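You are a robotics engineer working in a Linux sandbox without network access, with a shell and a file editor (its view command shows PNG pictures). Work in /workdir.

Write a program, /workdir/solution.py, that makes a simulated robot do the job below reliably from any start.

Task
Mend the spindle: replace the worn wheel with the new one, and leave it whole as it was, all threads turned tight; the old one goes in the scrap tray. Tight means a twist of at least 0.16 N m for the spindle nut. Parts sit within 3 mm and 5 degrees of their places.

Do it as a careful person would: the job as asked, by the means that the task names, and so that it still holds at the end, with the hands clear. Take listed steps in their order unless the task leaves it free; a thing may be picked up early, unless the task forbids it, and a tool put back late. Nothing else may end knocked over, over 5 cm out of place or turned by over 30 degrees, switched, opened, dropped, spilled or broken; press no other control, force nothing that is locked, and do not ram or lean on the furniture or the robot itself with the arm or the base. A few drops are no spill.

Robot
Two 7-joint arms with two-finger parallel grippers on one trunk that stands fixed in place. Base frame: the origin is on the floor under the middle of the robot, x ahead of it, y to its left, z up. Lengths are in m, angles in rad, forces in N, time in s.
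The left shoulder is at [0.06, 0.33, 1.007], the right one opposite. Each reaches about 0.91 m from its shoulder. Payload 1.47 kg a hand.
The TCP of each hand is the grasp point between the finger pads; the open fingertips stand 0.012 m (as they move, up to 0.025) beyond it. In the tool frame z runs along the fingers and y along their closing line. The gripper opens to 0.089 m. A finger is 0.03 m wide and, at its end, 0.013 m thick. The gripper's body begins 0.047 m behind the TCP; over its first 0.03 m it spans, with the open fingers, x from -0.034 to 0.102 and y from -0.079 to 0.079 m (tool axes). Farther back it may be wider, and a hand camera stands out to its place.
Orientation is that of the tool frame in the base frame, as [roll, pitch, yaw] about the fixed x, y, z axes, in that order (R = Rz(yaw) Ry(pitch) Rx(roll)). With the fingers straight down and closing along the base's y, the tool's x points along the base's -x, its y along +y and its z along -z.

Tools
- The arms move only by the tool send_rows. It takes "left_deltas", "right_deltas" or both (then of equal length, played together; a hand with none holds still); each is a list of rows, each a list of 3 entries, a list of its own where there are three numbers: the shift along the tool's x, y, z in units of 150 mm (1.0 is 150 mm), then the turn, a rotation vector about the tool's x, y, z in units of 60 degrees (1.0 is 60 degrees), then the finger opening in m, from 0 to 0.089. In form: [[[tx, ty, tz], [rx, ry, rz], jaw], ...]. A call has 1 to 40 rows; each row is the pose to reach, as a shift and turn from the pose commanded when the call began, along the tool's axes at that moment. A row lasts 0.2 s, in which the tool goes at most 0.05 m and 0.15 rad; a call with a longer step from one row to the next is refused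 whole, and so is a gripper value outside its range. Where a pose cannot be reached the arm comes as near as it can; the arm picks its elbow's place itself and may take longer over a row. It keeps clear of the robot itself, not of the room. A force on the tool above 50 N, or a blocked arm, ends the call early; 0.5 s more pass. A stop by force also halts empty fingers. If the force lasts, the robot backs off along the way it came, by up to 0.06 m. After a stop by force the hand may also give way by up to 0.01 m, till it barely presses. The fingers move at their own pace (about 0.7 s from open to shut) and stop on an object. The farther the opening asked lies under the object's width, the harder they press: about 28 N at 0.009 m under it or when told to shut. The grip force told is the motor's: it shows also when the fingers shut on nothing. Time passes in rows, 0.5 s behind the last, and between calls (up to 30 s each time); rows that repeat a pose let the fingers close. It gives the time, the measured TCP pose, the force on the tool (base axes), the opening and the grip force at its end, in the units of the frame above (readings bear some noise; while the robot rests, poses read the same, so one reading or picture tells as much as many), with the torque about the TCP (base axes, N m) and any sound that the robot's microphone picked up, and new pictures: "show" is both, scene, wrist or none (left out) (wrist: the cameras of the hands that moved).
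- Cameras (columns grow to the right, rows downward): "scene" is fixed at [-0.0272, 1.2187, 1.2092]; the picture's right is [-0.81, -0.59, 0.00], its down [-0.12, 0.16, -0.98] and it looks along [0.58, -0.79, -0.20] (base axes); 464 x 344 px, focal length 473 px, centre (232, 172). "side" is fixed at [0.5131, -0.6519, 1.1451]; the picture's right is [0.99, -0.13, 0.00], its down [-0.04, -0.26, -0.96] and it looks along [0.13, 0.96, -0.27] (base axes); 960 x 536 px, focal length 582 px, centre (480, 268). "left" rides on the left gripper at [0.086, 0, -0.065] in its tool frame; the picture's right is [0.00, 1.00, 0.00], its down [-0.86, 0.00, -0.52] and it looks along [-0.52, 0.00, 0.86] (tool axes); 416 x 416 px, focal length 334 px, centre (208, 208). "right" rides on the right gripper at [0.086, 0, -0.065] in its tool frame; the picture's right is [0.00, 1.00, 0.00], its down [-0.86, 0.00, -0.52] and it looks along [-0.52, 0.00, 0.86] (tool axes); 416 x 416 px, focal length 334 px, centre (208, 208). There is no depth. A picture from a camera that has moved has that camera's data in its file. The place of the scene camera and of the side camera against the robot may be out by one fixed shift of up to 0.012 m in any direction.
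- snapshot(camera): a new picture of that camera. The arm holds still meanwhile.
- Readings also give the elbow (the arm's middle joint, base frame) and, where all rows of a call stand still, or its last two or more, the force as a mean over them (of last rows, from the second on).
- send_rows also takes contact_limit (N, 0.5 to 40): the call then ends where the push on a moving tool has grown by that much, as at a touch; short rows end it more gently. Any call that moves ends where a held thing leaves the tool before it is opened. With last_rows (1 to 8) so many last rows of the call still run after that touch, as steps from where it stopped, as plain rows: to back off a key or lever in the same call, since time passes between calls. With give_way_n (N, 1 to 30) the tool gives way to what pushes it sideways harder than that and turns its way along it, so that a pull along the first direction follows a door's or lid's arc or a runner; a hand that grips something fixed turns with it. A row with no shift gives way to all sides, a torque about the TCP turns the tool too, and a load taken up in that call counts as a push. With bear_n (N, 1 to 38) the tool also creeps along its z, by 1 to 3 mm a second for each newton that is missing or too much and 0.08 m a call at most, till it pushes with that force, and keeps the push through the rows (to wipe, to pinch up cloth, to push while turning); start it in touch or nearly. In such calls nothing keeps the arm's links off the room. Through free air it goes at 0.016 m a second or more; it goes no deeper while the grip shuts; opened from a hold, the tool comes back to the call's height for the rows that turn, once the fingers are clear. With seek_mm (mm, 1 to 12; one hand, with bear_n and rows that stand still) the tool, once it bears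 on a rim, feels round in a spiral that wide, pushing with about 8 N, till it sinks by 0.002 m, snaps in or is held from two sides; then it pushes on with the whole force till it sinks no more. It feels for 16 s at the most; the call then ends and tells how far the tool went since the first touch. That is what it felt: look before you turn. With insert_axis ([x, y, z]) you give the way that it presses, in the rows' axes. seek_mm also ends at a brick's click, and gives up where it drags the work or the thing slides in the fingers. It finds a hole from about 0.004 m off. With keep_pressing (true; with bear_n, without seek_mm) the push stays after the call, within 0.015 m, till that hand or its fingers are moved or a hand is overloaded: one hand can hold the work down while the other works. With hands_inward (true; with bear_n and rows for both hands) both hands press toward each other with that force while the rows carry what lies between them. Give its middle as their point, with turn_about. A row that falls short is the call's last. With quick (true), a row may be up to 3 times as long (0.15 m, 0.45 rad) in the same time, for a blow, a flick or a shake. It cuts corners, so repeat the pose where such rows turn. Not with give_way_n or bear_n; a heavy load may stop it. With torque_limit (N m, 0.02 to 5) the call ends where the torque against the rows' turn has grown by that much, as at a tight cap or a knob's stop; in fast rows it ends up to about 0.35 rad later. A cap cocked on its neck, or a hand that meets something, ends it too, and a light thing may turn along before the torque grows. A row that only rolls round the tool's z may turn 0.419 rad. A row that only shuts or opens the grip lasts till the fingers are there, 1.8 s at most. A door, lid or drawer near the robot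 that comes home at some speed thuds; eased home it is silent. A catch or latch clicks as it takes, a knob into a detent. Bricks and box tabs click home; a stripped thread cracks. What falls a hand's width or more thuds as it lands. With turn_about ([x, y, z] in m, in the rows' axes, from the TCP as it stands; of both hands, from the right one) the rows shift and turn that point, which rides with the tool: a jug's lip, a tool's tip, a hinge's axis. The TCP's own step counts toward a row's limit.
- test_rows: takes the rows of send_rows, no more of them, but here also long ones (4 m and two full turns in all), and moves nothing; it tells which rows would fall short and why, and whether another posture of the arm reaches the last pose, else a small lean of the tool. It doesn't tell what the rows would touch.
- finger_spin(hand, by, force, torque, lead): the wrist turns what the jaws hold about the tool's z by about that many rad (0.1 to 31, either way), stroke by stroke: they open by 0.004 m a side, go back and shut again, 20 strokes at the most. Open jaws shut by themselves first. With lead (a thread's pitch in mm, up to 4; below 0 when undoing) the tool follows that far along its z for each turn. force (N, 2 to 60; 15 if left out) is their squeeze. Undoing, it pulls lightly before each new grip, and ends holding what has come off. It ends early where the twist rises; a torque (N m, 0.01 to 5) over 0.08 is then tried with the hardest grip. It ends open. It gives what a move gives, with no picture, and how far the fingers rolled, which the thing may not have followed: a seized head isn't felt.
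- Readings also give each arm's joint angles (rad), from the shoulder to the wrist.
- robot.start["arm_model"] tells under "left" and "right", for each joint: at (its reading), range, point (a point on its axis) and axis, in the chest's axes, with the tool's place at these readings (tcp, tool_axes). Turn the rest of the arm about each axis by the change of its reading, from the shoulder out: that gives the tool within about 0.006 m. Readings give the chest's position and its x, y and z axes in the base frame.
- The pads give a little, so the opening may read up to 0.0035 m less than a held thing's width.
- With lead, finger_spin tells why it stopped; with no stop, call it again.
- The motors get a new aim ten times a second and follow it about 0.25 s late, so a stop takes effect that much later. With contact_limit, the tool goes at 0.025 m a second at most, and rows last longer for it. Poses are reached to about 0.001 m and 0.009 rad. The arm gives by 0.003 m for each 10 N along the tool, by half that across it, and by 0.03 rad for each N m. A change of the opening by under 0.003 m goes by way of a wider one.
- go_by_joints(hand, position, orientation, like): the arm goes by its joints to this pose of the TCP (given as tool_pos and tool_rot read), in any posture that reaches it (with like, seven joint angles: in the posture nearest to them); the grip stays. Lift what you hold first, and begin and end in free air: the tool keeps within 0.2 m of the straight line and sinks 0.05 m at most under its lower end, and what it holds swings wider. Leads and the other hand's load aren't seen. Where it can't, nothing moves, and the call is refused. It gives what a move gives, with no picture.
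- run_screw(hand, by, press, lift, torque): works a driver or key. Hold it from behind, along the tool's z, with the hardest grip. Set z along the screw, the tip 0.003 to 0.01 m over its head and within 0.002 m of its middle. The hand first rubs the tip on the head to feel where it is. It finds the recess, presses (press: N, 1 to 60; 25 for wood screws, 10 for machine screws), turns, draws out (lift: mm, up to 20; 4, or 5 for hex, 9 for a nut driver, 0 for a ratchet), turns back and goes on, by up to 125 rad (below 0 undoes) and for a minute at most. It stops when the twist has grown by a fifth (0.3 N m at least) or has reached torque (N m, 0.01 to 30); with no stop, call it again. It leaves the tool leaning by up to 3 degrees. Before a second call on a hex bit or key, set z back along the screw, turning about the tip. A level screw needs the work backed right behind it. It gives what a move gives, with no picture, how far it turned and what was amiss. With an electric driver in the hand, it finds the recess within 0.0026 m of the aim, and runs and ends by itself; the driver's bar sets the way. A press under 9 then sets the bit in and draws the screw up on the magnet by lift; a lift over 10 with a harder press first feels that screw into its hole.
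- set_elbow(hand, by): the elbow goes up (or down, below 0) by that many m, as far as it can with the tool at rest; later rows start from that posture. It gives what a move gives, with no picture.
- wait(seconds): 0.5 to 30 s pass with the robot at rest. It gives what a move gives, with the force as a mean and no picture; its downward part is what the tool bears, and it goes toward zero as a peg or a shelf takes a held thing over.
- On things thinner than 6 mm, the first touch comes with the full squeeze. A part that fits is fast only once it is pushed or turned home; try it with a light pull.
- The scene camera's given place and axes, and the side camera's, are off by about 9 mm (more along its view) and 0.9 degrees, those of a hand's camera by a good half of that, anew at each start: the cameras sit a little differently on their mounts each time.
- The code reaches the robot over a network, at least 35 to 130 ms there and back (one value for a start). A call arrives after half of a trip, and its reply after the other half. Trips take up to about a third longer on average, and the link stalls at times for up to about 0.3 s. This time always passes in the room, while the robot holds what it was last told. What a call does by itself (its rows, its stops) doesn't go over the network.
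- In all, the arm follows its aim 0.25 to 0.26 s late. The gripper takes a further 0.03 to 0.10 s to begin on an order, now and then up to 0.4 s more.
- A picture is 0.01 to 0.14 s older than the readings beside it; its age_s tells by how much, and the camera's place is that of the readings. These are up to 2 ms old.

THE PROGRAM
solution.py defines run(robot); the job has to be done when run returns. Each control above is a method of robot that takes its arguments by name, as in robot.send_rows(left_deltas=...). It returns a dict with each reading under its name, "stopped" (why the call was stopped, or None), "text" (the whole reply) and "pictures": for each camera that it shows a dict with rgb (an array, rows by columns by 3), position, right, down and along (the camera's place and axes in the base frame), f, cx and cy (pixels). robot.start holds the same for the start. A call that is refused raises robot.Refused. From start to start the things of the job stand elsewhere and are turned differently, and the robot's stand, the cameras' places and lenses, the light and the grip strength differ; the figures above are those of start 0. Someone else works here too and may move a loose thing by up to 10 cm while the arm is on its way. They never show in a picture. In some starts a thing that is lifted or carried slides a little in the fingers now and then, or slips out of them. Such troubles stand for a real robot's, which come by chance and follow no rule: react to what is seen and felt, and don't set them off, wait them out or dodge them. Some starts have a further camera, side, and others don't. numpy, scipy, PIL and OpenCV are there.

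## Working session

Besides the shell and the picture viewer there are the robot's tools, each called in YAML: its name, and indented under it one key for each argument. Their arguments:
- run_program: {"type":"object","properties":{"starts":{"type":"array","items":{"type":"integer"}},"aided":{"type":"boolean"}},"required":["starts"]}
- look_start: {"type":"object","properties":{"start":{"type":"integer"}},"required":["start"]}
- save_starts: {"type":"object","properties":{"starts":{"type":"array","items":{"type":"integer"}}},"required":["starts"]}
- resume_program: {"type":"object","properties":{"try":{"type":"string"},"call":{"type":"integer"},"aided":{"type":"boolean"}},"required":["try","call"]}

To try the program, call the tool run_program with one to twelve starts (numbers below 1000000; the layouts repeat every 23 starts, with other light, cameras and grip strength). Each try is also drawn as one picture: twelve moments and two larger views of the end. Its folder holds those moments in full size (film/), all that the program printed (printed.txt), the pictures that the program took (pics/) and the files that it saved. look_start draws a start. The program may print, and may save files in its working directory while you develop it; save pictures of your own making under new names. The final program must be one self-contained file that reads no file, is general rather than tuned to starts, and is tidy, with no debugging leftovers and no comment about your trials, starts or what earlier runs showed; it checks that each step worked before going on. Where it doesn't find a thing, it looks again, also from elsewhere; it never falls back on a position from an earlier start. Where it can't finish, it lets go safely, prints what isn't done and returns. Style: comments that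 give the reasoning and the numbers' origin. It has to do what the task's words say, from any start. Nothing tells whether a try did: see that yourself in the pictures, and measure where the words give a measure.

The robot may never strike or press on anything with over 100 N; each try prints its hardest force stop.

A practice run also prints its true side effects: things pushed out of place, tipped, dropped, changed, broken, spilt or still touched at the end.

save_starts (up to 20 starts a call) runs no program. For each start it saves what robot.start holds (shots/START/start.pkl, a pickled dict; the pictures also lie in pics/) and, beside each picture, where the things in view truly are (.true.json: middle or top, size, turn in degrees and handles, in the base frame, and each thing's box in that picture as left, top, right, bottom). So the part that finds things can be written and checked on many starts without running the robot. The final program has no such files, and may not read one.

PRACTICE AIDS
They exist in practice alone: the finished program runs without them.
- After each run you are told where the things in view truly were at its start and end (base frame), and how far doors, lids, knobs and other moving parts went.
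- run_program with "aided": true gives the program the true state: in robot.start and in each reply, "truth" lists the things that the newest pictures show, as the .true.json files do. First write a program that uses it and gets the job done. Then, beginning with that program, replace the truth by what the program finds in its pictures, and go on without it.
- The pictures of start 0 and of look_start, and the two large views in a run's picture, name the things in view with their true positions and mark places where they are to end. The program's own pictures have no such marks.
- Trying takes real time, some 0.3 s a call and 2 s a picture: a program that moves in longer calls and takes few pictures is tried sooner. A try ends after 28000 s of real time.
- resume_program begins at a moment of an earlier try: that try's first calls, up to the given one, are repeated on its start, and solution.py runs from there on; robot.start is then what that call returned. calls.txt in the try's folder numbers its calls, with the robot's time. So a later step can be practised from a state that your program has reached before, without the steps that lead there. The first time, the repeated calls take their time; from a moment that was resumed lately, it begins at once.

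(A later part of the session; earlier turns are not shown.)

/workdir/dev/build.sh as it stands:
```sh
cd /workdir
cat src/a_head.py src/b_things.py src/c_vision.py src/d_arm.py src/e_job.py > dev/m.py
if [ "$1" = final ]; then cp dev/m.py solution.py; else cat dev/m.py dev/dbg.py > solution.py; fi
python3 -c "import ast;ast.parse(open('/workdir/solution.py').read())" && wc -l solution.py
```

```bash
cd /workdir && sed -n 1,400p src/e_job.py
```

```text
# ---------------------------------------------------------------- the job

HIGH = 0.245            # TCP over the bench: the fingers, or a carried hood's pins, clear the spindle by 3 cm
LOW = 0.21              # the same while the hood lies on the bench
NADIR = 0.54            # the lean at which the hand camera looks straight down
MOST_LEAN = 1.14        # 65 degrees; beyond it the hand's body meets the bench
ROOMS = {0.012: 0.0, 0.009: 0.3, 0.006: 1.0}        # what less room around the hand costs
TIGHT = 0.28            # N m; well over the 0.16 that is asked
TRIES = 10

# How far a fit may be expected to take a thing: along x, y and z, then turns about them.
ON_GROUND = (0.02, 0.02, 0.001, 0.02, 0.02, 0.3)
ON_SPINDLE = (0.001, 0.001, 0.01, 0.03, 0.03, 0.03)
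TUMBLED = (0.01, 0.01, 0.01, 0.2, 0.2, 0.2)
IN_FINGERS = (0.005, 0.001, 0.005, 0.02, 0.15, 0.03)    # in the tool's axes


class Job:
    def __init__(self, robot):
        self.robot = robot
        self.arm = None
        self.spindle = None
        self.frames = {}            # where each thing that is not in the hand was last seen
        self.fitted = set()         # the parts that were put on the spindle, and did not just fall there
        self.threaded = True        # whether the nut may be on its thread
        self.held = None            # the part in the hand,
        self.grip = None            # how it was gripped,
        self.in_hand = None         # and its frame in the tool's
        self.lost_at = None         # where the part that is missing was last
        self.failures = []          # tool poses at which something went wrong
        self.table = None           # map: the bench top
        self.bench = None           # map: where it is bare
        self.clutter = None         # map: the height of things that are no part of the job

    # ------------------------------------------------------------ what is where

    @property
    def level(self):
        return self.spindle[2, 3]

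    def seat(self, part):
        return self.spindle @ part.seat

    def centre(self, thing):
        return at(self.frames[thing], thing.centre)

    def aloft(self, part):
        """Whether it is on the spindle in any way; nothing that lies on the bench has its middle 9 cm up."""
        return self.centre(part)[2] > self.level + 0.09

    def site(self, part):
        """Where a part is: fitted on the spindle, in the tray, on the bench clear of all others, or astray."""
        if part in self.fitted:
            return 'spindle'
        if self.aloft(part):
            return 'astray'
        if TRAY in self.frames and np.abs(at(inv(self.frames[TRAY]), self.centre(part))[:2]).max() < 0.05:
            return 'tray'
        others = [body for other, frame in self.frames.items() if other is not part and not self.aloft(other)
                  for body in placed(frame, other.bodies)]
        room = distance_from(footprint(others))[footprint(placed(self.frames[part], part.bodies))]
        return 'bench' if room.min(initial=1.0) > 0.008 else 'astray'

    def ground(self, point):
        """The height of what a part that lies at this point rests on."""
        if footprint(placed(self.spindle, [BASE_PLATE]))[cells(point)]:
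            return self.level + BASE_PLATE[:, 2].max()
        if TRAY in self.frames and footprint(placed(self.frames[TRAY], TRAY.bodies))[cells(point)]:
            return self.level + TRAY_FLOOR
        return self.level

    def lies_flat(self, part):
        foot = self.frames[part] @ inv(part.rest)
        return tilt(foot) < 0.1 and abs(foot[2, 3] - self.ground(foot[:3, 3])) < 0.004

    def in_tray(self):
        return upright(self.frames[TRAY][:3, 3] + (0, 0, TRAY_FLOOR), 0)

    def bodies(self, but=None):
        """All that is known to stand about, save one thing."""
        found = placed(self.spindle, SPINDLE)
        for thing, frame in self.frames.items():
            if thing is not but:
                found += placed(frame, TRAY_WALLS if thing is TRAY else thing.bodies)
        return found

    def load(self, view):
        return placed(view.tool @ self.in_hand, self.held.bodies) if self.held else []

    def heights(self, but=None):
        heights = self.clutter.copy()
        for body in self.bodies(but):
            heights = np.maximum(heights, footprint([body]) * np.float32(body[:, 2].max()))
        return heights

    # ------------------------------------------------------------ getting about

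    def over(self, tools, height=None):
        """These poses lifted to the height at which the hand travels; more where its camera hangs under the fingertips."""
        if height is None:
            height = LOW if HOOD in self.frames and not self.aloft(HOOD) else HIGH
        hang = np.maximum(0, -tools[..., 2, :3] @ CAMERA_CORNER - 0.025)
        tools = tools.copy()
        tools[..., 2, 3] = np.maximum(tools[..., 2, 3], self.level + height + hang)
        return tools

    def check_hold(self):
        if self.held and (self.arm.says('left the tool') or self.arm.reading('width') < 0.5 * self.grip.width):
            part, self.held, self.lost_at = self.held, None, self.arm.aim[:3, 3]
            raise Trouble(f'the {part.name} slipped out of the fingers')

    def go(self, goal, **options):
        stopped = self.arm.move(goal, **options)
        self.check_hold()
        if stopped:
            raise Trouble(f"a move was stopped: {self.arm.reply['stopped']}")

    def cross(self, goal):
        for tool in self.arm.bends(goal) + [goal]:
            self.go(tool)

    def travel(self, goal):
        """Straight up, across above everything, straight down."""
        arm = self.arm
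        if np.linalg.norm(self.over(arm.aim) - arm.aim) > 0.001:
            self.go(self.over(arm.aim))
        top = self.over(goal)
        yaws = [wrap(heading(frame) - arm.bearing(frame[:3, 3])) for frame in (arm.aim, top)]
        if abs(yaws[0] - yaws[1]) > 2.6:
            # The short way round would run the last joint into its end.
            self.cross(pose(arm.aim[:3, 3]) @ hand_down(arm.bearing(arm.aim[:3, 3]), 0.3))
        self.cross(top)
        arm.settle(top)
        self.check_hold()
        if top[2, 3] > goal[2, 3]:
            self.go(goal)
        if np.linalg.norm((arm.aim - goal)[:3, 3]) > 0.005 or angle_between(arm.aim, goal) > 0.05:
            raise Trouble('the arm does not reach where it is to go')

    # ------------------------------------------------------------ choosing how to hold a part

    def obstacles(self, part):
        """Maps of the height of all but this part, grown by the room that the hand and the wrist need."""
        heights = self.heights(part)
        return {room: cv2.dilate(heights, disc(room / CELL)) for room in (*ROOMS, WRIST)}

    def usable(self, part, obstacles, tools, costs, hand, reserve=0.003):
        """The numbers of those tool poses that are in reach and keep the hand clear, the best first.

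        hand(k) gives the hand's points for pose k, or None to pass over that pose.
        """
        slack = np.minimum(self.arm.slack(tools), self.arm.slack(self.over(tools, HIGH if part is HOOD else LOW)))
        wrists = self.arm.wrist(tools)
        lean, slant = np.arccos(np.clip(-tools[:, 2, 2], -1, 1)), np.abs(tools[:, 2, 1])
        possible = (slack > reserve) & (lean < MOST_LEAN) & (slant < 0.5) & (wrists[:, 2] - WRIST > obstacles[WRIST][cells(wrists)])
        # A nearly straight arm moves slowly and coarsely, so 15 mm of slack are preferred.
        costs = costs + 0.4 * np.abs(wrap(heading(tools) - heading(self.spindle))) + lean + slant + 60 * np.maximum(0, 0.015 - slack)
        for failure in self.failures:
            costs = costs + 1.5 * (np.linalg.norm((tools - failure)[:, :3, 3], axis=1) < 0.04) * (angle_between(tools, failure) < 0.4)
        for _, room, k in sorted((costs[k] + ROOMS[room], room, k) for k in np.flatnonzero(possible) for room in ROOMS):
            points = hand(k) if possible[k] else None
            if points is not None:
                # The fingers need no room in height: they come down by touch, just over what the part lies on.
                there = at(tools[k], points)
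                if np.all(there[:, 2] > obstacles[room][cells(there)] + room * (points[:, 2] <= -0.047)):
                    possible[k] = False
                    yield k

    def releases(self, part, obstacles, grip, in_hand, target, reserve=0.0):
        """Frames, the handiest first, at which a part held so can be let go at the target; only the hood's seat fixes its turn."""
        keyed = part is HOOD and np.allclose(target, self.seat(HOOD))
        if grip.firm or not keyed:
            centre = at(target, part.centre)
            frames = target[None] if keyed else pose(centre) @ SPINS @ pose(-centre) @ target
            for k in self.usable(part, obstacles, frames @ inv(in_hand), 0.0, lambda k: hand_points(grip.width, SPARE), reserve):
                yield frames[k]

    def planner(self, part, obstacles, targets):
        """A function that gives, for a frame of the part, the best grip that also serves at one of the targets, or None.

        With the grip comes the frame, among those that the part has alike, to which it belongs.
        """
        @functools.lru_cache(maxsize=None)
        def hand(number):
            grip = part.grips[number]
            for target in targets:
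                for _ in self.releases(part, obstacles, grip, inv(grip.tool), target, 0.012):
                    return hand_points(grip.width, WIDE)
            return None

        def plan(frame):
            count = len(part.grips)
            tools = (frame @ part.likes[:, None] @ np.array([grip.tool for grip in part.grips])).reshape(-1, 4, 4)
            costs = np.tile([grip.cost for grip in part.grips], len(part.likes))
            for k in self.usable(part, obstacles, tools, costs, lambda k: hand(k % count)):
                return part.grips[k % count], frame @ part.likes[k // count]
            return None

        return plan

    def plan_grip(self, part, site):
        """A grip that serves at the site, else one with which the part can be laid on the bench as well as may be."""
        obstacles = self.obstacles(part)
        spots = list(self.free_spots(part))[:3]
        aims = [[spot @ rest for spot in spots] for way in part.rests for rest in way]
        if site != 'bench':
            aims.insert(0, [self.seat(part) if site == 'spindle' else self.in_tray()])
        return next(filter(None, (self.planner(part, obstacles, targets)(self.frames[part]) for targets in aims)), None)

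    def plan_draw(self, part):
        """Tool poses that have one fingertip on a part, and that draw it up to 6 cm into the open and nearer the arm."""
        corners = at(self.frames[part], part.corners)
        place = np.r_[self.centre(part)[:2], corners[:, 2].max()]
        heights, obstacles = self.heights(part), self.obstacles(part)
        room = distance_from(heights > self.ground(place) + 0.003) - part.radius
        score = (np.minimum(distance_from(heights > self.level + 0.06), 0.14) + np.minimum(distance_from(self.table == 0), 0.08)
                 - np.maximum(0, np.linalg.norm(GRID - self.arm.shoulder[:2], axis=2) - 0.65))
        ways = [end * np.linspace(0, 1, 7)[:, None] for end in ring(0.06, 0.0)]
        ways = [way for way in ways if room[cells(place + way[1:])].min() > min(0.005, room[cells(place)])]
        tools = np.vstack([pose(place) @ SPINS @ hand_down(0, lean) @ pose((PAD * (lean > 0), side * (OPEN / 2 + 0.004), -fingertip(OPEN)))
                           for lean in np.radians(np.arange(0, 51, 5)) for side in (-1, 1)])

        def clear(tools):
            return self.usable(part, obstacles, tools, 0.0, lambda k: hand_points(OPEN, 0.0))

        for way in sorted(ways, key=lambda way: -score[cells(place + way[-1])])[:4]:
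            for k in itertools.islice(clear(tools), 30):
                path = pose(way) @ tools[k]
                if len(list(clear(path))) == len(path):
                    return path[0], path[-1]
        raise Trouble(f'there is no clear way for the hand to the {part.name}')

    # ------------------------------------------------------------ finding the spindle, mapping the bench

    def aimed(self, point, distance, yaw, lean):
        """The tool pointing at a point, leaning toward the shoulder; yaw is counted from the arm's own direction."""
        return upright(point, self.arm.bearing(point)) @ pose(turn=(0, -lean, 0)) @ hand_down(yaw) @ pose((0, 0, -distance))

    def take_arm(self, point):
        """The nearer arm goes over this point with its elbow up; the other makes room."""
        arms = sorted((Arm(self.robot, hand) for hand in ('left', 'right')),
                      key=lambda arm: np.linalg.norm(arm.shoulder - point))
        self.arm, idle = arms
        x, y, _ = idle.shoulder
        idle.move(pose((x + 0.3 - idle.aim[0, 3], 1.3 * y - idle.aim[1, 3], 0)) @ idle.aim)

    def find_spindle(self):
        views = [View(picture) for picture in self.robot.start['pictures'].values()]
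        for point in sight_hood(views):
            if self.arm is None:
                self.take_arm(point)
            # From 0.2 m off the hand is safe even if the point is several cm wrong.
            for yaw in (-1.2, 0.0, 1.2):
                goal = self.aimed(point, 0.2, yaw, 0.45)
                if self.arm.slack(goal) < 0.01:
                    continue
                self.arm.settle(goal, self.arm.elbow_up(goal))
                view = self.arm.look()
                near = np.linalg.norm(GRID - point[:2], axis=2) < 0.2
                for frame in candidates(view, HOOD, view.colour['yellow'], point[2] - 0.75 * HOOD.height, near):
                    frame = pose((0, 0, point[2] - frame[2, 3])) @ frame @ pose(turn=(0, 0.28, 0))
                    share = 0.0
                    for search in (20, 6, 0):
                        frame, share = fit([Sight(view, view.hidden())], HOOD, frame, (0.03, 0.03, 0.03, 0.002, 0.002, 0.3), search)
                    if share > FITS:
                        self.spindle = upright(frame[:3, 3], heading(frame)) @ inv(HOOD.seat)
                        return view
        raise GiveUp('the spindle was not found')

    def facing(self, point, place):
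        """The tool's pose that has the camera at a place and looking at a point."""
        along = (point - place) / np.linalg.norm(point - place)
        right = np.cross(along, (point - self.arm.shoulder) * (1, 1, 0))
        right /= np.linalg.norm(right)
        camera = pose(place)
        camera[:3, :3] = np.array([right, np.cross(along, right), along]).T
        return camera @ inv(CAMERA)

    def around(self, point):
        """Poses from which the camera sees a point from four sides, 25 degrees off the vertical as far as the arm reaches."""
        for yaw in self.arm.bearing(point) + np.radians([90, 180, 270, 0]):
            camera = pose((point[0] + 0.15 * math.cos(yaw), point[1] + 0.15 * math.sin(yaw), self.level + 0.35))
            tools = (self.over(self.facing(point, self.arm.drawn_in(camera, by)[:3, 3])) for by in np.arange(0, 0.3, 0.03))
            yield from itertools.islice((tool for tool in tools if self.arm.slack(tool) > 0.02), 1)

    def stations(self):
        """Poses from which the camera looks straight down on the bench from 0.45 m, overlapping by more than half."""
        for y in (0.3, 0.1, -0.1, -0.3):
            tool = self.spindle @ pose((-0.06, y, 0.35)) @ hand_down(0, NADIR)
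            if self.arm.slack(tool) > 0.01:
                yield tool

    def survey(self):
        views = [self.find_spindle()]
        hood = at(self.spindle, (0.0, 0.0, 0.17))
        # Views from all round part the camera's level offset from the spindle's place; leaning ones, its height.
        for distance, yaw, lean in ((0.09, -2.3, 0.1), (0.14, -1.1, 0.3), (0.08, 0.0, 0.1), (0.08, 0.0, 0.6),
                                    (0.09, 1.1, 0.1), (0.14, 2.3, 0.3), (0.10, 1.3, 0.5)):
            self.go(self.aimed(hood, distance, yaw, lean))
            views.append(self.arm.look())
        for tool in self.stations():
            self.go(tool)
            views.append(self.arm.look())
        self.spindle, self.arm.mount, share = calibrate(views, self.spindle)
        if share < FITS:
            raise GiveUp('the spindle does not look as it should')
        self.frames = {part: self.seat(part) for part in (HOOD, NUT, FLANGE, WORN_WHEEL)}
        self.fitted = set(self.frames)
        self.bench = np.any([view.plan(view.colour['bench'], self.level) for view in views], 0)
        for thing in (TRAY, NEW_WHEEL):
            if not any(self.spot(view, thing) for view in views[::-1]):
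                raise GiveUp(f'the {thing.name} was not found')
        self.map_clutter(views)

    def map_clutter(self, views):
        """Whatever else stands on the bench: a point is empty if some picture shows the bench through it."""
        bench = cv2.morphologyEx(self.bench.astype(np.uint8), cv2.MORPH_OPEN, disc(2))
        known = grown(footprint(self.bodies() + placed(self.frames[TRAY], TRAY.bodies)), 4)
        # Stains are closed over.
        self.bench = cv2.morphologyEx(bench | known, cv2.MORPH_CLOSE, disc(5)) > 0
        self.table = paint(bench.shape, [np.argwhere(self.bench)[:, ::-1]])
        solid = cv2.erode(self.table, disc(5)) > self.bench
        through = [view.colour['bench'] for view in views]
        self.clutter = np.full(bench.shape, self.level, np.float32)
        for height in (0.015, 0.03, 0.05, 0.075, 0.1, 0.15, 0.2):
            self.clutter[solid] = self.level + height
            points = np.c_[GRID[solid], np.full(solid.sum(), self.level + height)]
            solid[solid] = ~np.any([view.lookup(mask, points) for view, mask in zip(views, through)], 0)

    # ------------------------------------------------------------ finding a thing

    def sight(self, view, thing, z, doubtful=False):
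        """A picture made ready for a thing whose middle is at height z.  What known things explain tells nothing."""
        pieces = list(zip(SPINDLE_COLOURS, placed(self.spindle, SPINDLE)))
        for other, frame in self.frames.items():
            if other not in (thing, TRAY):
                pieces += zip(other.colours, placed(frame, other.bodies))
        blind = view.hidden(self.load(view))
        hidden = blind | view.mask([body for _, body in pieces if body[:, 2].max() > z], 3)
        explained = blind | doubtful
        for colour in {colour for colour, _ in pieces}:
            explained |= view.colour[colour] & view.mask([body for other, body in pieces if other == colour], 3)
        # Colours run into each other over some 2 px.
        evidence = np.int8([1 * (view.colour[colour] & ~explained) - (~hidden & ~grown(view.colour[colour], 2))
                            for colour in thing.colours])
        evidence[:, [0, -1]] = evidence[:, :, [0, -1]] = 0
        return Sight(view, hidden, evidence)

    def cluttered(self, view):
        """Where a picture shows things that are no part of the job, or what lies beyond the bench."""
        pixels = np.stack(np.meshgrid(*map(np.arange, view.shape[::-1])), -1)
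        masks = [self.clutter[cells(view.cast(pixels, z))] > z for z in self.level + np.array([0.001, 0.01, 0.025, 0.045, 0.07])]
        return np.any(masks, 0) | (self.table[cells(view.cast(pixels, self.level))] == 0)

    def recognise(self, sights, thing, starts, spread):
        """Note the thing's frame if it fits from one of these starts, both by its edges and by its colours."""
        results = [fit(sights, thing, start, spread) for start in starts]
        results = [(frame, share) for frame, share in results if share > FITS and looks_right(sights, thing, frame)]
        if results:
            frame = max(results, key=lambda result: result[1])[0]
            # Of two like faces the upper one is called its top.
            self.frames[thing] = max(frame @ thing.likes[::len(SPINS)], key=lambda like: like[2, 2])
        return bool(results)

    def spot(self, view, thing):
        """Find a thing that lies flat on the bench or in the tray in this picture."""
        sight = self.sight(view, thing, self.level + 0.009)
        # Printed pictures and things on the floor have no bench next to them.
        beside = view.colour['bench'] | view.colour['red'] | view.mask(placed(self.spindle, [BASE_PLATE]), 2)
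        allowed = cv2.blur(view.plan(beside, self.level).astype(np.float32), (2 * round(thing.radius / CELL) + 9,) * 2) > 0.25
        allowed &= np.linalg.norm(GRID - self.spindle[:2, 3], axis=2) < 0.55
        for frame in candidates(view, thing, (sight.evidence[0] > 0) & ~sight.hidden, self.level, allowed):
            if thing is not TRAY:
                frame = raised(frame, self.ground(frame[:3, 3]) - self.level)
            # Upside down the nut has the same outline, so the other ways to lie compete.
            if self.recognise([sight], thing, [frame @ inv(thing.rest) @ way[0] for way in thing.rests], ON_GROUND):
                return True
        return False

    def on_spindle(self, part):
        """Look whether the part is on the spindle, at its seat or a little over it."""
        self.travel(self.over(self.spindle @ hand_down(0, 0.1)))
        frames = [raised(self.seat(part), by) for by in (0.0, NUT_LOOSE)]
        return self.recognise([self.sight(self.arm.look(), part, at(frames[0], part.centre)[2])], part, frames, ON_SPINDLE)

    def look_from(self, tools):
        views = []
        for tool in tools:
            self.travel(tool)
            views.append(self.arm.look())
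        return views

    def guesses(self, views, part):
        sights = [self.sight(view, part, self.level + 0.009, self.cluttered(view)) for view in views]
        return tumbled_candidates(sights, part, self.level)

    def inspect(self, part, point):
        """Look at a place from several sides for a part that may lie any way up; again, if it shows well off that place."""
        for _ in range(2):
            self.frames.pop(part, None)
```

```bash
cd /workdir && sed -n 400,770p src/e_job.py
```

```text
            self.frames.pop(part, None)
            views = self.look_from(self.around(np.r_[point[:2], self.level]))
            guesses = self.guesses(views, part)
            z = max([self.level + 0.009] + [at(guess, part.centre)[2] for guess in guesses[:1]])
            if not self.recognise([self.sight(view, part, z) for view in views], part, guesses, TUMBLED):
                return False
            if np.linalg.norm((self.centre(part) - point)[:2]) < 0.1:
                break
            point = self.centre(part)
        return True

    def search(self, thing):
        """Look for a thing that is not where it was thought to be: about there, then all over the bench."""
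        if thing in self.frames:
            self.lost_at = self.centre(thing)
        self.frames.pop(thing, None)
        self.fitted.discard(thing)
        if thing is TRAY:
            if any(self.spot(view, TRAY) for view in self.look_from(self.stations())):
                return
        else:
            if np.linalg.norm((self.lost_at - self.spindle[:3, 3])[:2]) < 0.06 and self.on_spindle(thing):
                return
            if self.inspect(thing, self.lost_at):
                return
            places = []
            for guess in self.guesses(self.look_from(self.stations()), thing):
                place = at(guess, thing.centre)
                if all(np.linalg.norm(place - other) > 0.05 for other in places):
                    places.append(place)
                    if self.inspect(thing, place):
                        return
        raise Trouble(f'the {thing.name} is nowhere to be seen')

    def look_at(self, thing):
        """Find a thing again from where the hand is, or else search it; tells whether it was in sight."""
        view = self.arm.look()
        if thing is TRAY or self.lies_flat(thing):
            seen = self.spot(view, thing)
        else:
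            seen = self.recognise([self.sight(view, thing, self.centre(thing)[2])], thing, [self.frames[thing]], ON_GROUND)
        if not seen:
            self.search(thing)
        return seen

    # ------------------------------------------------------------ taking up

    def take_hold(self, part, grip, frame):
        self.held, self.grip, self.in_hand = part, grip, inv(self.arm.aim) @ frame
        del self.frames[part]
        self.fitted.discard(part)

    def close_on(self, part, grip, frame):
        tool = frame @ grip.tool
        if self.arm.touch(tool) and self.arm.aim[2, 3] > tool[2, 3] + 0.003:
            raise Trouble(f'the fingers met something over the {part.name}')
        self.arm.move(jaw=0.0)
        # The pads may read up to 3.5 mm under the part's width.
        if abs(self.arm.reading('width') - grip.width + 0.001) > 0.004:
            self.arm.move(jaw=grip.width + SPARE)
            raise Trouble(f'the fingers did not shut across the {part.name}')
        self.take_hold(part, grip, frame)

    def spin_nut(self, turns, torque):
        """The hand drifts as it spins, so it is set anew for each call.  This one height holds the nut tight or loose."""
        grip = NUT.grips[0]
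        tool = raised(self.seat(NUT), 0.005) @ grip.tool
        self.arm.settle(raised(tool, 0.04))
        self.go(tool, jaw=grip.width + SPARE)
        self.arm.spin(turns, torque)
        reply = self.arm.reply['text']
        self.threaded = 'come off' not in reply
        if not self.threaded:
            self.arm.jaw = 0.0
            self.take_hold(NUT, grip, raised(self.seat(NUT), NUT_LOOSE) @ upright((0, 0, 0), heading(self.arm.aim) - heading(tool)))
        self.go(raised(self.arm.aim, 0.04), step=0.01)
        return reply

    def unscrew(self):
        """The nut is some six turns on.  If it has not come off after ten, it may have been loose all along."""
        for _ in range(5):
            self.spin_nut(-2, 0.6)
            if self.held:
                return
        self.threaded = False
        self.search(NUT)

    def draw_out(self, part, start, end):
        """Where the hand has no room round a part, a fingertip pressed on it with 4 N slides it along."""
        self.go(raised(start, 0.015))
        if not self.arm.touch(raised(start, -0.012)):
            raise Trouble(f'the fingertip missed the {part.name}')
        shift = end @ inv(start)
        self.arm.move(shift @ self.arm.aim, step=0.004, bear_n=4, insert_axis=(-self.arm.aim[2, :3]).tolist())
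        self.frames[part] = shift @ self.frames[part]
        self.go(raised(self.arm.aim, 0.05))
        self.look_at(part)

    def lift(self, part):
        """A pull of 25 N is more than the hood's catch needs; what holds beyond it is let go again."""
        stuck = self.arm.move(raised(self.arm.aim, 0.05), step=0.005, contact_limit=25)
        self.check_hold()
        if stuck:
            self.threaded |= part is NUT and self.arm.aim[2, 3] > self.level + 0.1
            self.let_go(self.arm.aim @ self.in_hand)
            raise Trouble(f'the {part.name} is stuck')

    def take_up(self, part, site):
        """Someone may have moved a loose part: look on the way down, and start anew unless it is where the hand is aimed."""
        before, plan = self.frames[part], self.plan_grip(part, site)
        if plan is None:
            ends = self.plan_draw(part)
            self.arm.jaw = OPEN
            self.travel(raised(ends[0], 0.07))
            if self.look_at(part) and apart(before, self.frames[part]) < 0.012:
                self.draw_out(part, *(pose((self.frames[part] - before)[:3, 3]) @ end for end in ends))
            return
        grip, frame = plan
        self.arm.jaw = grip.width + WIDE
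        if part in self.fitted or self.aloft(part):
            self.travel(raised(frame @ grip.tool, 0.03))
            if part is NUT and self.threaded:
                return self.unscrew()
        else:
            self.travel(raised(frame @ grip.tool, 0.07))
            if not self.look_at(part):
                return
            planned, likes = frame, self.frames[part] @ part.likes
            frame = likes[angle_between(likes, planned).argmin()]
            if apart(frame, planned) > 0.012 or angle_between(frame, planned) > 0.2:
                return
        self.go(raised(frame @ grip.tool, 0.025))
        self.close_on(part, grip, frame)
        self.lift(part)

    # ------------------------------------------------------------ putting down

    def measure_hold(self, view):
        """Where the held part lies in the fingers now; it may have swung about their closing line."""
        starts = [view.tool @ pose(turn=(0, swing, 0)) @ self.in_hand for swing in (0.0, -0.2, 0.2)]
        results = [fit([Sight(view, view.hidden())], self.held, start, IN_FINGERS, 18, view.tool) for start in starts]
        frame, share = max(results, key=lambda result: result[1])
        if share > FITS:
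            self.in_hand = inv(view.tool) @ frame
        return share > FITS

    def free_spots(self, part):
        """Places on bare bench, best first: roomy, beside the spindle, and well within reach."""
        free = self.bench & (self.heights(part) <= self.level + 1e-4)
        free &= ~footprint(placed(self.frames[TRAY], TRAY.bodies))
        room = distance_from(~free) - part.radius
        stretch = np.linalg.norm(GRID - self.arm.shoulder[:2], axis=2)
        inland = distance_from(self.table == 0)
        score = (np.minimum(room, 0.05) + 0.5 * np.minimum(inland, 0.13) - np.maximum(0, stretch - 0.63)
                 - 0.15 * np.linalg.norm(GRID - self.spindle[:2, 3], axis=2) - 10 * (room < 0.015))
        for _ in range(8):
            cell = np.unravel_index(score.argmax(), score.shape)
            if score[cell] > -1:
                yield upright((*GRID[cell], self.level), heading(self.spindle))
            score[np.linalg.norm(GRID - GRID[cell], axis=2) < 0.05] = -10

    def is_bare(self, view, part, frame):
        under = grown(footprint(placed(frame, part.bodies)), 7)
        shown = view.plan(~view.hidden(self.load(view) + placed(self.spindle, SPINDLE)), self.level)
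        return np.sum(under & shown & ~view.plan(view.colour['bench'], self.level)) * CELL ** 2 < 0.0004

    def release_at(self, target):
        for frame in self.releases(self.held, self.obstacles(self.held), self.grip, self.in_hand, target):
            return frame
        raise BadGrip(f'the grip on the {self.held.name} does not serve where it is to go')

    def hover(self, frame, height):
        """Carry the held part to this height over a frame."""
        self.travel(raised(frame @ inv(self.in_hand), height))

    def let_go(self, frame):
        part, self.held = self.held, None
        self.frames[part] = frame
        self.go(self.arm.aim, jaw=self.grip.width + SPARE)
        self.go(raised(self.arm.aim, 0.06), step=0.015)

    def lower(self, target, settled):
        """Set the held part down by touch at the target, from which it drops into the frame settled."""
        part = self.held
        self.hover(target, 0.03)
        self.measure_hold(self.arm.look())
        tool = target @ inv(self.in_hand)
        self.go(raised(tool, 0.012))
        touched = self.arm.touch(raised(tool, -0.012))
        self.check_hold()
        if not touched or self.arm.aim[2, 3] > tool[2, 3] + 0.007:
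            raise Trouble(f'the {part.name} did not come down where it should')
        self.let_go(settled)
        self.look_at(part)

    def bench_frames(self, part):
        """Frames, best first, at which the held part can be let go on the bench, each with the one it drops into.

        It is to lie the proper way up; else in a way and turn from which the next grip rights it further; else as it is held.
        """
        obstacles, spots = self.obstacles(part), list(self.free_spots(part))
        for k, way in enumerate(part.rests + [[part.lying(hand_down(0) @ self.in_hand)]]):
            odd = 0 < k < len(part.rests)
            onward = self.planner(part, obstacles, [spot @ rest for spot in spots[:3] for rest in part.rests[k - 1]])
            for rest, spot in itertools.product(way, spots):
                pairs = ((frame, frame @ inv(rest) @ way[0])
                         for frame in self.releases(part, obstacles, self.grip, self.in_hand, spot @ rest))
                yield from itertools.islice((pair for pair in pairs if not odd or onward(pair[1])), 1)

    def put_on_bench(self):
        part = self.held
        for frame, settled in itertools.islice(self.bench_frames(part), TRIES):
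            self.travel(self.over(frame @ inv(self.in_hand)))
            if self.is_bare(self.arm.look(), part, frame):
                return self.lower(frame, settled)
        raise Trouble(f'there is no free spot for the {part.name}')

    def put_in_tray(self):
        before = self.frames[TRAY]
        self.hover(self.release_at(self.in_tray()), 0.13)
        if self.look_at(TRAY) and apart(before, self.frames[TRAY]) < 0.012:
            frame = self.release_at(self.in_tray())
            self.lower(frame, frame)

    # ------------------------------------------------------------ putting together

    def gap(self, seat):
        """How far the held part is over its seat."""
        return (self.arm.felt() @ self.in_hand)[2, 3] - seat[2, 3]

    def offer(self, seat, clear):
        """Measure the held part over its seat, and lower it by touch; till it is clear over the seat it meets nothing."""
        self.hover(seat, clear + 0.02)
        if not self.measure_hold(self.arm.look()):
            raise BadGrip(f'the {self.held.name} cannot be made out in the fingers')
        seat = self.release_at(seat)
        tool = seat @ inv(self.in_hand)
        self.go(raised(tool, clear + 0.005))
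        self.arm.touch(raised(tool, -0.004))
        self.check_hold()
        return seat

    def leave_fitted(self, seat):
        """Let go, and see that the part sits as the task asks: within 3 mm and 5 degrees."""
        part = self.held
        self.let_go(seat)
        if not self.on_spindle(part):
            return self.search(part)
        if np.linalg.norm((self.frames[part] - seat)[:3, 3]) < 0.003 and tilt(self.frames[part]) < math.radians(5):
            self.frames[part] = seat
            self.fitted.add(part)

    def put_on_shaft(self):
        part = self.held
        seat = self.release_at(raised(self.seat(part), NUT_LOOSE if part is NUT else 0.0))
        seat = self.offer(seat, self.level + SHAFT_TIP - seat[2, 3])
        # It may stand on the shaft's tip or on the shoulder under the thread; feeling round finds the way on.
        for _ in range(2):
            if self.gap(seat) > 0.0025:
                self.arm.bear(6, seek_mm=4)
                self.check_hold()
        if self.gap(seat) > 0.0025:
            raise Trouble(f'the {part.name} does not go down the shaft')
        self.leave_fitted(seat)

    def put_on_column(self):
        # The pins are 9 mm long.  A wider spiral than 3 mm could slide them off the column's top.
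        seat = self.offer(self.release_at(self.seat(HOOD)), 0.010)
        snapped = self.arm.says('snap')
        if self.gap(seat) > 0.005:
            self.arm.bear(12, seek_mm=3)
            snapped = self.arm.says('snap')
        for force in (12, 20):
            if not snapped and self.gap(seat) < 0.005:
                self.arm.bear(force)
                snapped = self.arm.says('snap')
        self.check_hold()
        if not snapped:
            raise Trouble('the dust hood does not snap into the column')
        self.leave_fitted(seat)

    def tighten(self):
        """Turn the nut till the twist rises, and see that it has come down on the flange; else begin again."""
        for _ in range(3):
            tight = any('rose to the torque' in self.spin_nut(2, TIGHT) for _ in range(6))
            if tight and self.on_spindle(NUT) and abs((self.frames[NUT] - self.seat(NUT))[2, 3]) < 0.003:
                return
            print('Trying again: the spindle nut is not down tight.')
            self.search(NUT)
            self.threaded = self.aloft(NUT)
            self.bring(NUT, 'spindle')
        raise GiveUp('the spindle nut does not get tight')

    # ------------------------------------------------------------ the steps

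    def put(self, site):
        try:
            if site == 'tray':
                return self.put_in_tray()
            if site == 'spindle':
                return self.put_on_column() if self.held is HOOD else self.put_on_shaft()
        except BadGrip as trouble:
            print(f'Setting it down for a new grip: {trouble}.')
        return self.put_on_bench()

    def bring(self, part, site):
        """Take a part to the bench, the tray or the spindle, from wherever it is or gets to."""
        for _ in range(TRIES):
            try:
                if TRAY not in self.frames:
                    self.search(TRAY)
                if not self.held and part not in self.frames:
                    self.search(part)
                if not self.held and self.site(part) != site:
                    self.take_up(part, site)
                if self.held:
                    self.put(site)
                if not self.held and self.site(part) == site:
                    return
            except Trouble as trouble:
                print(f'Trying again: {trouble}.')
                self.failures.append(self.arm.aim)
                self.arm.move(self.over(self.arm.aim), step=0.015)
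                if not self.held:
                    self.arm.move(jaw=OPEN)
                self.arm.settle(self.arm.aim)
        raise GiveUp(f'the {part.name} could not be brought to the {site}')

    def steps(self):
        yield 'find the spindle, the new wheel and the tray', self.survey
        for part in (HOOD, NUT, FLANGE):
            yield f'take off the {part.name}', lambda part=part: self.bring(part, 'bench')
        yield 'scrap the worn wheel', lambda: self.bring(WORN_WHEEL, 'tray')
        for part in (NEW_WHEEL, FLANGE, NUT):
            yield f'put on the {part.name}', lambda part=part: self.bring(part, 'spindle')
        yield 'tighten the spindle nut', self.tighten
        yield 'put on the dust hood', lambda: self.bring(HOOD, 'spindle')

    def withdraw(self):
        """Set down what is still held, and take the hand up and back from the work."""
        for _ in range(3):
            try:
                if self.held:
                    self.put_on_bench()
            except Trouble as trouble:
                print(f'While setting down: {trouble}.')
        if self.spindle is not None:
            self.arm.move(self.over(self.arm.aim))
            self.arm.move(self.spindle @ pose((-0.15, 0, 0.36)) @ hand_down(0, NADIR))


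def run(robot):
    job = Job(robot)
    steps = list(job.steps())
    try:
        while steps:
            steps[0][1]()
            steps.pop(0)
    except (GiveUp, Trouble, robot.Refused) as reason:
        print(f'Stopped: {reason}.')
        print('Not done: ' + '; '.join(name for name, _ in steps) + '.')
    job.withdraw()
```

```bash
cd /workdir && bash dev/build.sh && ls runs | tail -5
```

```text
1626 solution.py
022_start34
022_start36
022_start38
022_start39
022_start40
```

run_program:
  starts: [0,4,8,10,13,14]
  aided: true

```text
start 0: the program ran to its end; ended at 705 s after 276 calls; force stops 0; side effects: none; picture: runs/023_start0/film.png
truly, at the start (base frame, m): backing flange middle [0.705, 0.25, 0.82], turned -90.0 degrees; sanding drum middle [0.705, 0.25, 0.834], turned -90.0 degrees; spacer middle [0.705, 0.25, 0.849], turned -90.0 degrees; new wheel middle [0.629, 0.422, 0.748], turned 120.0 degrees; clamp flange middle [0.705, 0.25, 0.876], turned -90.0 degrees; spindle nut middle [0.705, 0.25, 0.892], turned -90.0 degrees; dust hood middle [0.718, 0.25, 0.909], turned -90.0 degrees; worn wheel middle [0.705, 0.25, 0.863], turned -90.0 degrees; scrap top [0.645, -0.05, 0.744], turned -90.0 degrees
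truly, at the end (base frame, m): backing flange middle [0.705, 0.25, 0.82], turned -90.0 degrees; sanding drum middle [0.705, 0.25, 0.834], turned -90.0 degrees; spacer middle [0.705, 0.25, 0.849], turned -89.0 degrees; new wheel middle [0.705, 0.25, 0.863], turned 122.0 degrees; clamp flange middle [0.705, 0.25, 0.876], turned -53.0 degrees; spindle nut middle [0.705, 0.25, 0.892], turned -89.0 degrees; dust hood middle [0.718, 0.25, 0.909], turned -90.0 degrees; worn wheel middle [0.647, -0.051, 0.752], turned -90.0 degrees; scrap top [0.645, -0.05, 0.744], turned -90.0 degrees

start 4: the program ran to its end; ended at 390 s after 169 calls; force stops 0; side effects: rh nut is still touched; picture: runs/023_start4/film.png
truly, at the start (base frame, m): backing flange middle [0.705, 0.2, 0.82], turned -90.0 degrees; sanding drum middle [0.705, 0.2, 0.834], turned -90.0 degrees; spacer middle [0.705, 0.2, 0.849], turned -90.0 degrees; new wheel middle [0.624, 0.365, 0.748], turned 7.0 degrees; clamp flange middle [0.705, 0.2, 0.876], turned -90.0 degrees; spindle nut middle [0.705, 0.2, 0.892], turned -90.0 degrees; dust hood middle [0.718, 0.2, 0.909], turned -90.0 degrees; worn wheel middle [0.705, 0.2, 0.863], turned -90.0 degrees; scrap top [0.645, -0.1, 0.744], turned -90.0 degrees; scrap tray middle [0.645, -0.1, 0.755], turned -90.0 degrees
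truly, at the end (base frame, m): backing flange middle [0.705, 0.2, 0.82], turned -90.0 degrees; sanding drum middle [0.705, 0.2, 0.834], turned -90.0 degrees; spacer middle [0.705, 0.2, 0.849], turned -90.0 degrees; new wheel middle [0.624, 0.365, 0.748], turned 7.0 degrees; clamp flange middle [0.705, 0.2, 0.876], turned -90.0 degrees; spindle nut middle [0.701, 0.195, 0.945], turned -81.0 degrees; dust hood middle [0.664, 0.507, 0.755], turned -26.0 degrees; worn wheel middle [0.705, 0.2, 0.863], turned -90.0 degrees; scrap top [0.645, -0.1, 0.744], turned -90.0 degrees; leaflet middle [0.982, 0.29, 0.873], turned -98.0 degrees; scrap tray middle [0.645, -0.1, 0.755], turned -90.0 degrees
Trying again: the arm does not reach where it is to go.
Trying again: the arm does not reach where it is to go.
Trying again: the arm does not reach where it is to go.
Trying again: the arm does not reach where it is to go.
Trying again: the arm does not reach where it is to go.
Trying again: the arm does not reach where it is to go.
Trying again: the arm does not reach where it is to go.
Trying again: the arm does not reach where it is to go.
Trying again: the arm does not reach where it is to go.
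Trying again: the arm does not reach where it is to go.
Stopped: the spindle nut could not be brought to the bench.
Not done: take off the spindle nut; take off the clamp flange; scrap the worn wheel; put on the new wheel; put on the clamp flange; put on the spindle nut; tighten the spindle nut; put on the dust hood.
While setting down: the arm does not reach where it is to go.
While setting down: the arm does not reach where it is to go.
While setting down: the arm does not reach where it is to go.

start 8: the program ran to its end; ended at 366 s after 169 calls; force stops 0; side effects: rh nut is still touched; picture: runs/023_start8/film.png
truly, at the start (base frame, m): backing flange middle [0.705, 0.2, 0.82], turned -90.0 degrees; sanding drum middle [0.705, 0.2, 0.834], turned -90.0 degrees; spacer middle [0.705, 0.2, 0.849], turned -90.0 degrees; new wheel middle [0.766, 0.427, 0.748], turned -118.0 degrees; clamp flange middle [0.705, 0.2, 0.876], turned -90.0 degrees; spindle nut middle [0.705, 0.2, 0.892], turned -90.0 degrees; dust hood middle [0.718, 0.2, 0.909], turned -90.0 degrees; worn wheel middle [0.705, 0.2, 0.863], turned -90.0 degrees; scrap top [0.645, -0.1, 0.744], turned -90.0 degrees
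truly, at the end (base frame, m): backing flange middle [0.705, 0.2, 0.82], turned -90.0 degrees; sanding drum middle [0.705, 0.2, 0.834], turned -90.0 degrees; spacer middle [0.705, 0.2, 0.849], turned -90.0 degrees; new wheel middle [0.766, 0.427, 0.748], turned -118.0 degrees; clamp flange middle [0.705, 0.2, 0.876], turned -90.0 degrees; spindle nut middle [0.705, 0.196, 0.944], turned 93.0 degrees; dust hood middle [0.625, 0.391, 0.755], turned -26.0 degrees; worn wheel middle [0.705, 0.2, 0.863], turned -90.0 degrees; scrap top [0.645, -0.1, 0.744], turned -90.0 degrees; leaflet middle [1.031, 0.311, 0.873], turned -104.0 degrees; scrap tray middle [0.645, -0.1, 0.755], turned -90.0 degrees
Trying again: the arm does not reach where it is to go.
Trying again: the arm does not reach where it is to go.
Trying again: the arm does not reach where it is to go.
Trying again: the arm does not reach where it is to go.
Trying again: the arm does not reach where it is to go.
Trying again: the arm does not reach where it is to go.
Trying again: the arm does not reach where it is to go.
Trying again: the arm does not reach where it is to go.
Trying again: the arm does not reach where it is to go.
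Trying again: the arm does not reach where it is to go.
Stopped: the spindle nut could not be brought to the bench.
Not done: take off the spindle nut; take off the clamp flange; scrap the worn wheel; put on the new wheel; put on the clamp flange; put on the spindle nut; tighten the spindle nut; put on the dust hood.
While setting down: the arm does not reach where it is to go.
While setting down: the arm does not reach where it is to go.
While setting down: the arm does not reach where it is to go.

start 10: the program ran to its end; ended at 811 s after 358 calls; force stops 0; side effects: none; picture: runs/023_start10/film.png
truly, at the start (base frame, m): backing flange middle [0.705, 0.2, 0.82], turned -90.0 degrees; sanding drum middle [0.705, 0.2, 0.834], turned -90.0 degrees; spacer middle [0.705, 0.2, 0.849], turned -90.0 degrees; new wheel middle [0.666, 0.455, 0.748], turned -49.0 degrees; clamp flange middle [0.705, 0.2, 0.876], turned -90.0 degrees; spindle nut middle [0.705, 0.2, 0.892], turned -90.0 degrees; dust hood middle [0.718, 0.2, 0.909], turned -90.0 degrees; worn wheel middle [0.705, 0.2, 0.863], turned -90.0 degrees; scrap top [0.645, -0.1, 0.744], turned -90.0 degrees
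truly, at the end (base frame, m): backing flange middle [0.705, 0.2, 0.82], turned -90.0 degrees; sanding drum middle [0.705, 0.2, 0.834], turned -90.0 degrees; spacer middle [0.705, 0.2, 0.849], turned -90.0 degrees; new wheel middle [0.705, 0.2, 0.863], turned -16.0 degrees; clamp flange middle [0.705, 0.2, 0.876], turned -92.0 degrees; spindle nut middle [0.705, 0.2, 0.892], turned -88.0 degrees; dust hood middle [0.718, 0.2, 0.909], turned -90.0 degrees; worn wheel middle [0.646, -0.101, 0.752], turned -133.0 degrees; scrap top [0.645, -0.1, 0.744], turned -90.0 degrees
Trying again: the new wheel slipped out of the fingers.
Trying again: the fingers met something over the new wheel.

start 13: the program ran to its end; ended at 668 s after 271 calls; force stops 0; side effects: none; picture: runs/023_start13/film.png
truly, at the start (base frame, m): backing flange middle [0.711, -0.286, 0.82], turned -135.0 degrees; sanding drum middle [0.711, -0.286, 0.834], turned -135.0 degrees; new wheel middle [0.882, -0.285, 0.748], turned -138.0 degrees; clamp flange middle [0.711, -0.286, 0.876], turned -135.0 degrees; spindle nut middle [0.711, -0.286, 0.892], turned -135.0 degrees; dust hood middle [0.72, -0.295, 0.909], turned -135.0 degrees; worn wheel middle [0.711, -0.286, 0.863], turned -135.0 degrees; scrap top [0.456, -0.456, 0.744], turned -135.0 degrees; scrap tray middle [0.456, -0.456, 0.755], turned -135.0 degrees
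truly, at the end (base frame, m): backing flange middle [0.711, -0.286, 0.82], turned -135.0 degrees; sanding drum middle [0.711, -0.286, 0.834], turned -135.0 degrees; new wheel middle [0.711, -0.286, 0.863], turned -143.0 degrees; clamp flange middle [0.711, -0.286, 0.876], turned -132.0 degrees; spindle nut middle [0.711, -0.286, 0.892], turned -148.0 degrees; dust hood middle [0.72, -0.295, 0.909], turned -135.0 degrees; worn wheel middle [0.457, -0.457, 0.752], turned -94.0 degrees; scrap top [0.456, -0.456, 0.744], turned -135.0 degrees

start 14: the program ran to its end; ended at 795 s after 333 calls; force stops 0; side effects: none; picture: runs/023_start14/film.png
truly, at the start (base frame, m): backing flange middle [0.705, 0.2, 0.82], turned -90.0 degrees; sanding drum middle [0.705, 0.2, 0.834], turned -90.0 degrees; spacer middle [0.705, 0.2, 0.849], turned -90.0 degrees; new wheel middle [0.671, 0.435, 0.748], turned -62.0 degrees; clamp flange middle [0.705, 0.2, 0.876], turned -90.0 degrees; spindle nut middle [0.705, 0.2, 0.892], turned -90.0 degrees; dust hood middle [0.718, 0.2, 0.909], turned -90.0 degrees; worn wheel middle [0.705, 0.2, 0.863], turned -90.0 degrees; scrap top [0.645, -0.1, 0.744], turned -90.0 degrees
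truly, at the end (base frame, m): backing flange middle [0.705, 0.2, 0.82], turned -90.0 degrees; sanding drum middle [0.705, 0.2, 0.834], turned -90.0 degrees; spacer middle [0.705, 0.2, 0.849], turned -90.0 degrees; new wheel middle [0.705, 0.2, 0.863], turned -62.0 degrees; clamp flange middle [0.705, 0.2, 0.876], turned -91.0 degrees; spindle nut middle [0.705, 0.2, 0.892], turned -85.0 degrees; dust hood middle [0.718, 0.2, 0.909], turned -90.0 degrees; worn wheel middle [0.645, -0.101, 0.752], turned -134.0 degrees; scrap top [0.645, -0.1, 0.744], turned -90.0 degrees
Trying again: the spindle nut slipped out of the fingers.
```

```bash
cd /workdir; sed -e 's/  */ /g' runs/023_start4/log.txt | cut -c1-260 | sed -n 1,60p
```

```text
first [1.0, 1.0, 1.0] [708.5 197.3 737.3] -0.4
calibration share 0.96
 #37 spot scrap tray True [1.0] err [ 1.2 -0.1 -0.8]
 #37 spot new wheel False [] err [-624. -365. -740.] true [0.624, 0.365, 0.748] tilt 0/0.0 age 0
 #37 spot new wheel True [0.85] err [-0.5 -0.3 -0.5] true [0.624, 0.365, 0.748] tilt 0/0.1 age 0
spindle [705.2 199.8 739.5] 0.22 cal [ 1.7 3.2 -1.3] [-1.6 2.4 -7.5]
#37 bring ['dust hood', 'bench']
#37 take_up ['dust hood', 'bench']
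 grip ('yaw -60 lean 10', 'w', 0.028, 'cost 0.2')
 #44 send_rows {} [0.7401, 0.2008, 0.9887] 0.0281 [-0.1, 0.1, -2.0] ['heard: pop']
#44 put_on_bench []
 bare True [-31.5 329.1 24.5]
 #53 hold dust hood True [0.94, 0.6, 0.94] [-5.9 -0.2 30. ] rot [ 4.5 -8.9 -60.1] err [0.9 1.2 0.5] true [0.66, 0.507, 0.783] tilt 16/15.8 age 0
 #55 send_rows {} [0.6698, 0.5189, 0.7934] 0.0281 [-0.5, -0.5, -0.3] ['stopped in row 4 (left hand): touch']
 #59 spot dust hood False [0.18, 0.19, 0.1] err [-687. -507. -757.5] true [0.664, 0.507, 0.755] tilt 17/0.0 age 0
#59 search ['dust hood']
 #73 send_rows {} [0.6734, 0.4312, 1.0013] 0.0398 [-0.4, -0.6, 0.3] ['left hand out of reach, approached as far as the arm can: row 2 (row 2: joint 1, 5 at its end (1 is at the shoulder); short by 0.014 m and 0.052 rad)']
 #76 recognise dust hood True 4 [0.91, 0.57, 0.27, 0.28, 0.27, 0.22] (array([-39.4, 307.2, 16. ]), 'err [0.8 0.2 0.8] true [0.664, 0.507, 0.755] tilt 17/17.0 age 0', 'bench')
 lowered at tilt 16 yaw 0 lean 23
#76 bring ['spindle nut', 'bench']
#76 take_up ['spindle nut', 'bench']
 grip ('yaw 0 lean 0', 'w', 0.032, 'cost 0.0')
 #82 finger_spin {'by': -12.566370614359172} [0.7049, 0.2004, 0.9211] 0.0482 [-0.5, 0.6, 0.8] ['fingers rolled: -12.566', 'strokes: 6']
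 #86 finger_spin {'by': -12.566370614359172} [0.7055, 0.2003, 0.92] 0.048 [0.0, 0.0, 0.3] ['fingers rolled: -12.566', 'strokes: 6']
 #90 finger_spin {'by': -12.566370614359172} [0.7055, 0.2013, 0.9218] 0.0481 [1.1, -0.4, 0.3] ['fingers rolled: -12.566', 'strokes: 6']
 #94 finger_spin {'by': -12.566370614359172} [0.7035, 0.2004, 0.9242] 0.0322 [-0.2, 0.0, -0.7] ['fingers rolled: -6.109', 'strokes: 3', 'stopped: it has come off its thread and is still held']
#95 put_on_bench []
 #96 send_rows {} [0.7046, 0.1999, 0.9622] 0.0322 [-0.3, -0.1, -0.4] ['left hand out of reach, approached as far as the arm can: row 4 (row 4: joint 7 at its end (1 is at the shoulder); short by 0.001 m and 0.122 rad)']
 #97 send_rows {} [0.7047, 0.1997, 0.9626] 0.0322 [0.5, -0.2, -0.3] ['left hand out of reach, approached as far as the arm can: row 1 (row 1: joint 7 at its end (1 is at the shoulder); short by 0.006 m and 0.122 rad)']
 REFUSED go_by_joints it found no way there; nothing moved
 #99 send_rows {} [0.7047, 0.1997, 0.9625] 0.0322 [0.3, -0.6, -0.4] ['left hand out of reach, approached as far as the arm can: row 1 (row 1: joint 7 at its end (1 is at the shoulder); short by 0.006 m and 0.122 rad)']
>>> #99 Trying again: the arm does not reach where it is to go.
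#101 put_on_bench []
 #102 send_rows {} [0.7047, 0.1997, 0.9624] 0.0322 [-0.6, 0.2, -0.1] ['left hand out of reach, approached as far as the arm can: row 1 (row 1: joint 7 at its end (1 is at the shoulder); short by 0.0 m and 0.105 rad)']
 #103 send_rows {} [0.7047, 0.1997, 0.9624] 0.0322 [-0.1, -0.4, -0.6] ['left hand out of reach, approached as far as the arm can: row 1 (row 1: joint 7 at its end (1 is at the shoulder); short by 0.006 m and 0.122 rad)']
 REFUSED go_by_joints it found no way there; nothing moved
 #105 send_rows {} [0.7047, 0.1997, 0.9624] 0.0322 [0.4, 0.3, -0.3] ['left hand out of reach, approached as far as the arm can: row 1 (row 1: joint 7 at its end (1 is at the shoulder); short by 0.008 m and 0.122 rad)']
>>> #105 Trying again: the arm does not reach where it is to go.
#107 put_on_bench []
 #108 send_rows {} [0.7052, 0.1994, 0.9618] 0.0322 [-0.4, 0.2, -1.3] ['left hand out of reach, approached as far as the arm can: row 1 (row 1: joint 7 at its end (1 is at the shoulder); short by 0.001 m and 0.122 rad)']
 #109 send_rows {} [0.7052, 0.1995, 0.9618] 0.0322 [0.0, -0.2, -0.3] ['left hand out of reach, approached as far as the arm can: row 1 (row 1: joint 7 at its end (1 is at the shoulder); short by 0.006 m and 0.122 rad)']
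 REFUSED go_by_joints it found no way there; nothing moved
 #111 send_rows {} [0.7052, 0.1995, 0.9618] 0.0322 [0.4, 0.7, -0.2] ['left hand out of reach, approached as far as the arm can: row 1 (row 1: joint 7 at its end (1 is at the shoulder); short by 0.006 m and 0.122 rad)']
>>> #111 Trying again: the arm does not reach where it is to go.
#113 put_on_bench []
 #114 send_rows {} [0.7026, 0.1971, 0.9623] 0.0322 [-0.3, -0.4, -0.6] ['left hand out of reach, approached as far as the arm can: row 1 (row 1: joint 7 at its end (1 is at the shoulder); short by 0.0 m and 0.122 rad)']
 #115 send_rows {} [0.7026, 0.1971, 0.9623] 0.0322 [-0.5, 0.3, 0.3] ['left hand out of reach, approached as far as the arm can: row 1 (row 1: joint 7 at its end (1 is at the shoulder); short by 0.006 m and 0.122 rad)']
 REFUSED go_by_joints it found no way there; nothing moved
 #117 send_rows {} [0.7026, 0.1971, 0.9623] 0.0322 [-0.8, 0.6, 0.1] ['left hand out of reach, approached as far as the arm can: row 1 (row 1: joint 7 at its end (1 is at the shoulder); short by 0.007 m and 0.122 rad)']
>>> #117 Trying again: the arm does not reach where it is to go.
#119 put_on_bench []
 #120 send_rows {} [0.7025, 0.1973, 0.9628] 0.0322 [-0.4, -0.6, 0.0] ['left hand out of reach, approached as far as the arm can: row 1 (row 1: joint 7 at its end (1 is at the shoulder); short by 0.001 m and 0.122 rad)']
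 #121 send_rows {} [0.7025, 0.1973, 0.9628] 0.0322 [0.3, 0.5, 0.1] ['left hand out of reach, approached as far as the arm can: row 1 (row 1: joint 7 at its end (1 is at the shoulder); short by 0.007 m and 0.122 rad)']
 REFUSED go_by_joints it found no way there; nothing moved
 #123 send_rows {} [0.7025, 0.1973, 0.9628] 0.0322 [0.1, -0.3, -0.5] ['left hand out of reach, approached as far as the arm can: row 1 (row 1: joint 7 at its end (1 is at the shoulder); short by 0.007 m and 0.122 rad)']
>>> #123 Trying again: the arm does not reach where it is to go.
#125 put_on_bench []
 #126 send_rows {} [0.7025, 0.1972, 0.9628] 0.0322 [0.1, -0.8, 0.2] ['left hand out of reach, approached as far as the arm can: row 1 (row 1: joint 7 at its end (1 is at the shoulder); short by 0.001 m and 0.105 rad)']
 #127 send_rows {} [0.7025, 0.1973, 0.9627] 0.0322 [0.3, -0.2, -0.2] ['left hand out of reach, approached as far as the arm can: row 1 (row 1: joint 7 at its end (1 is at the shoulder); short by 0.007 m and 0.122 rad)']
 REFUSED go_by_joints it found no way there; nothing moved
```

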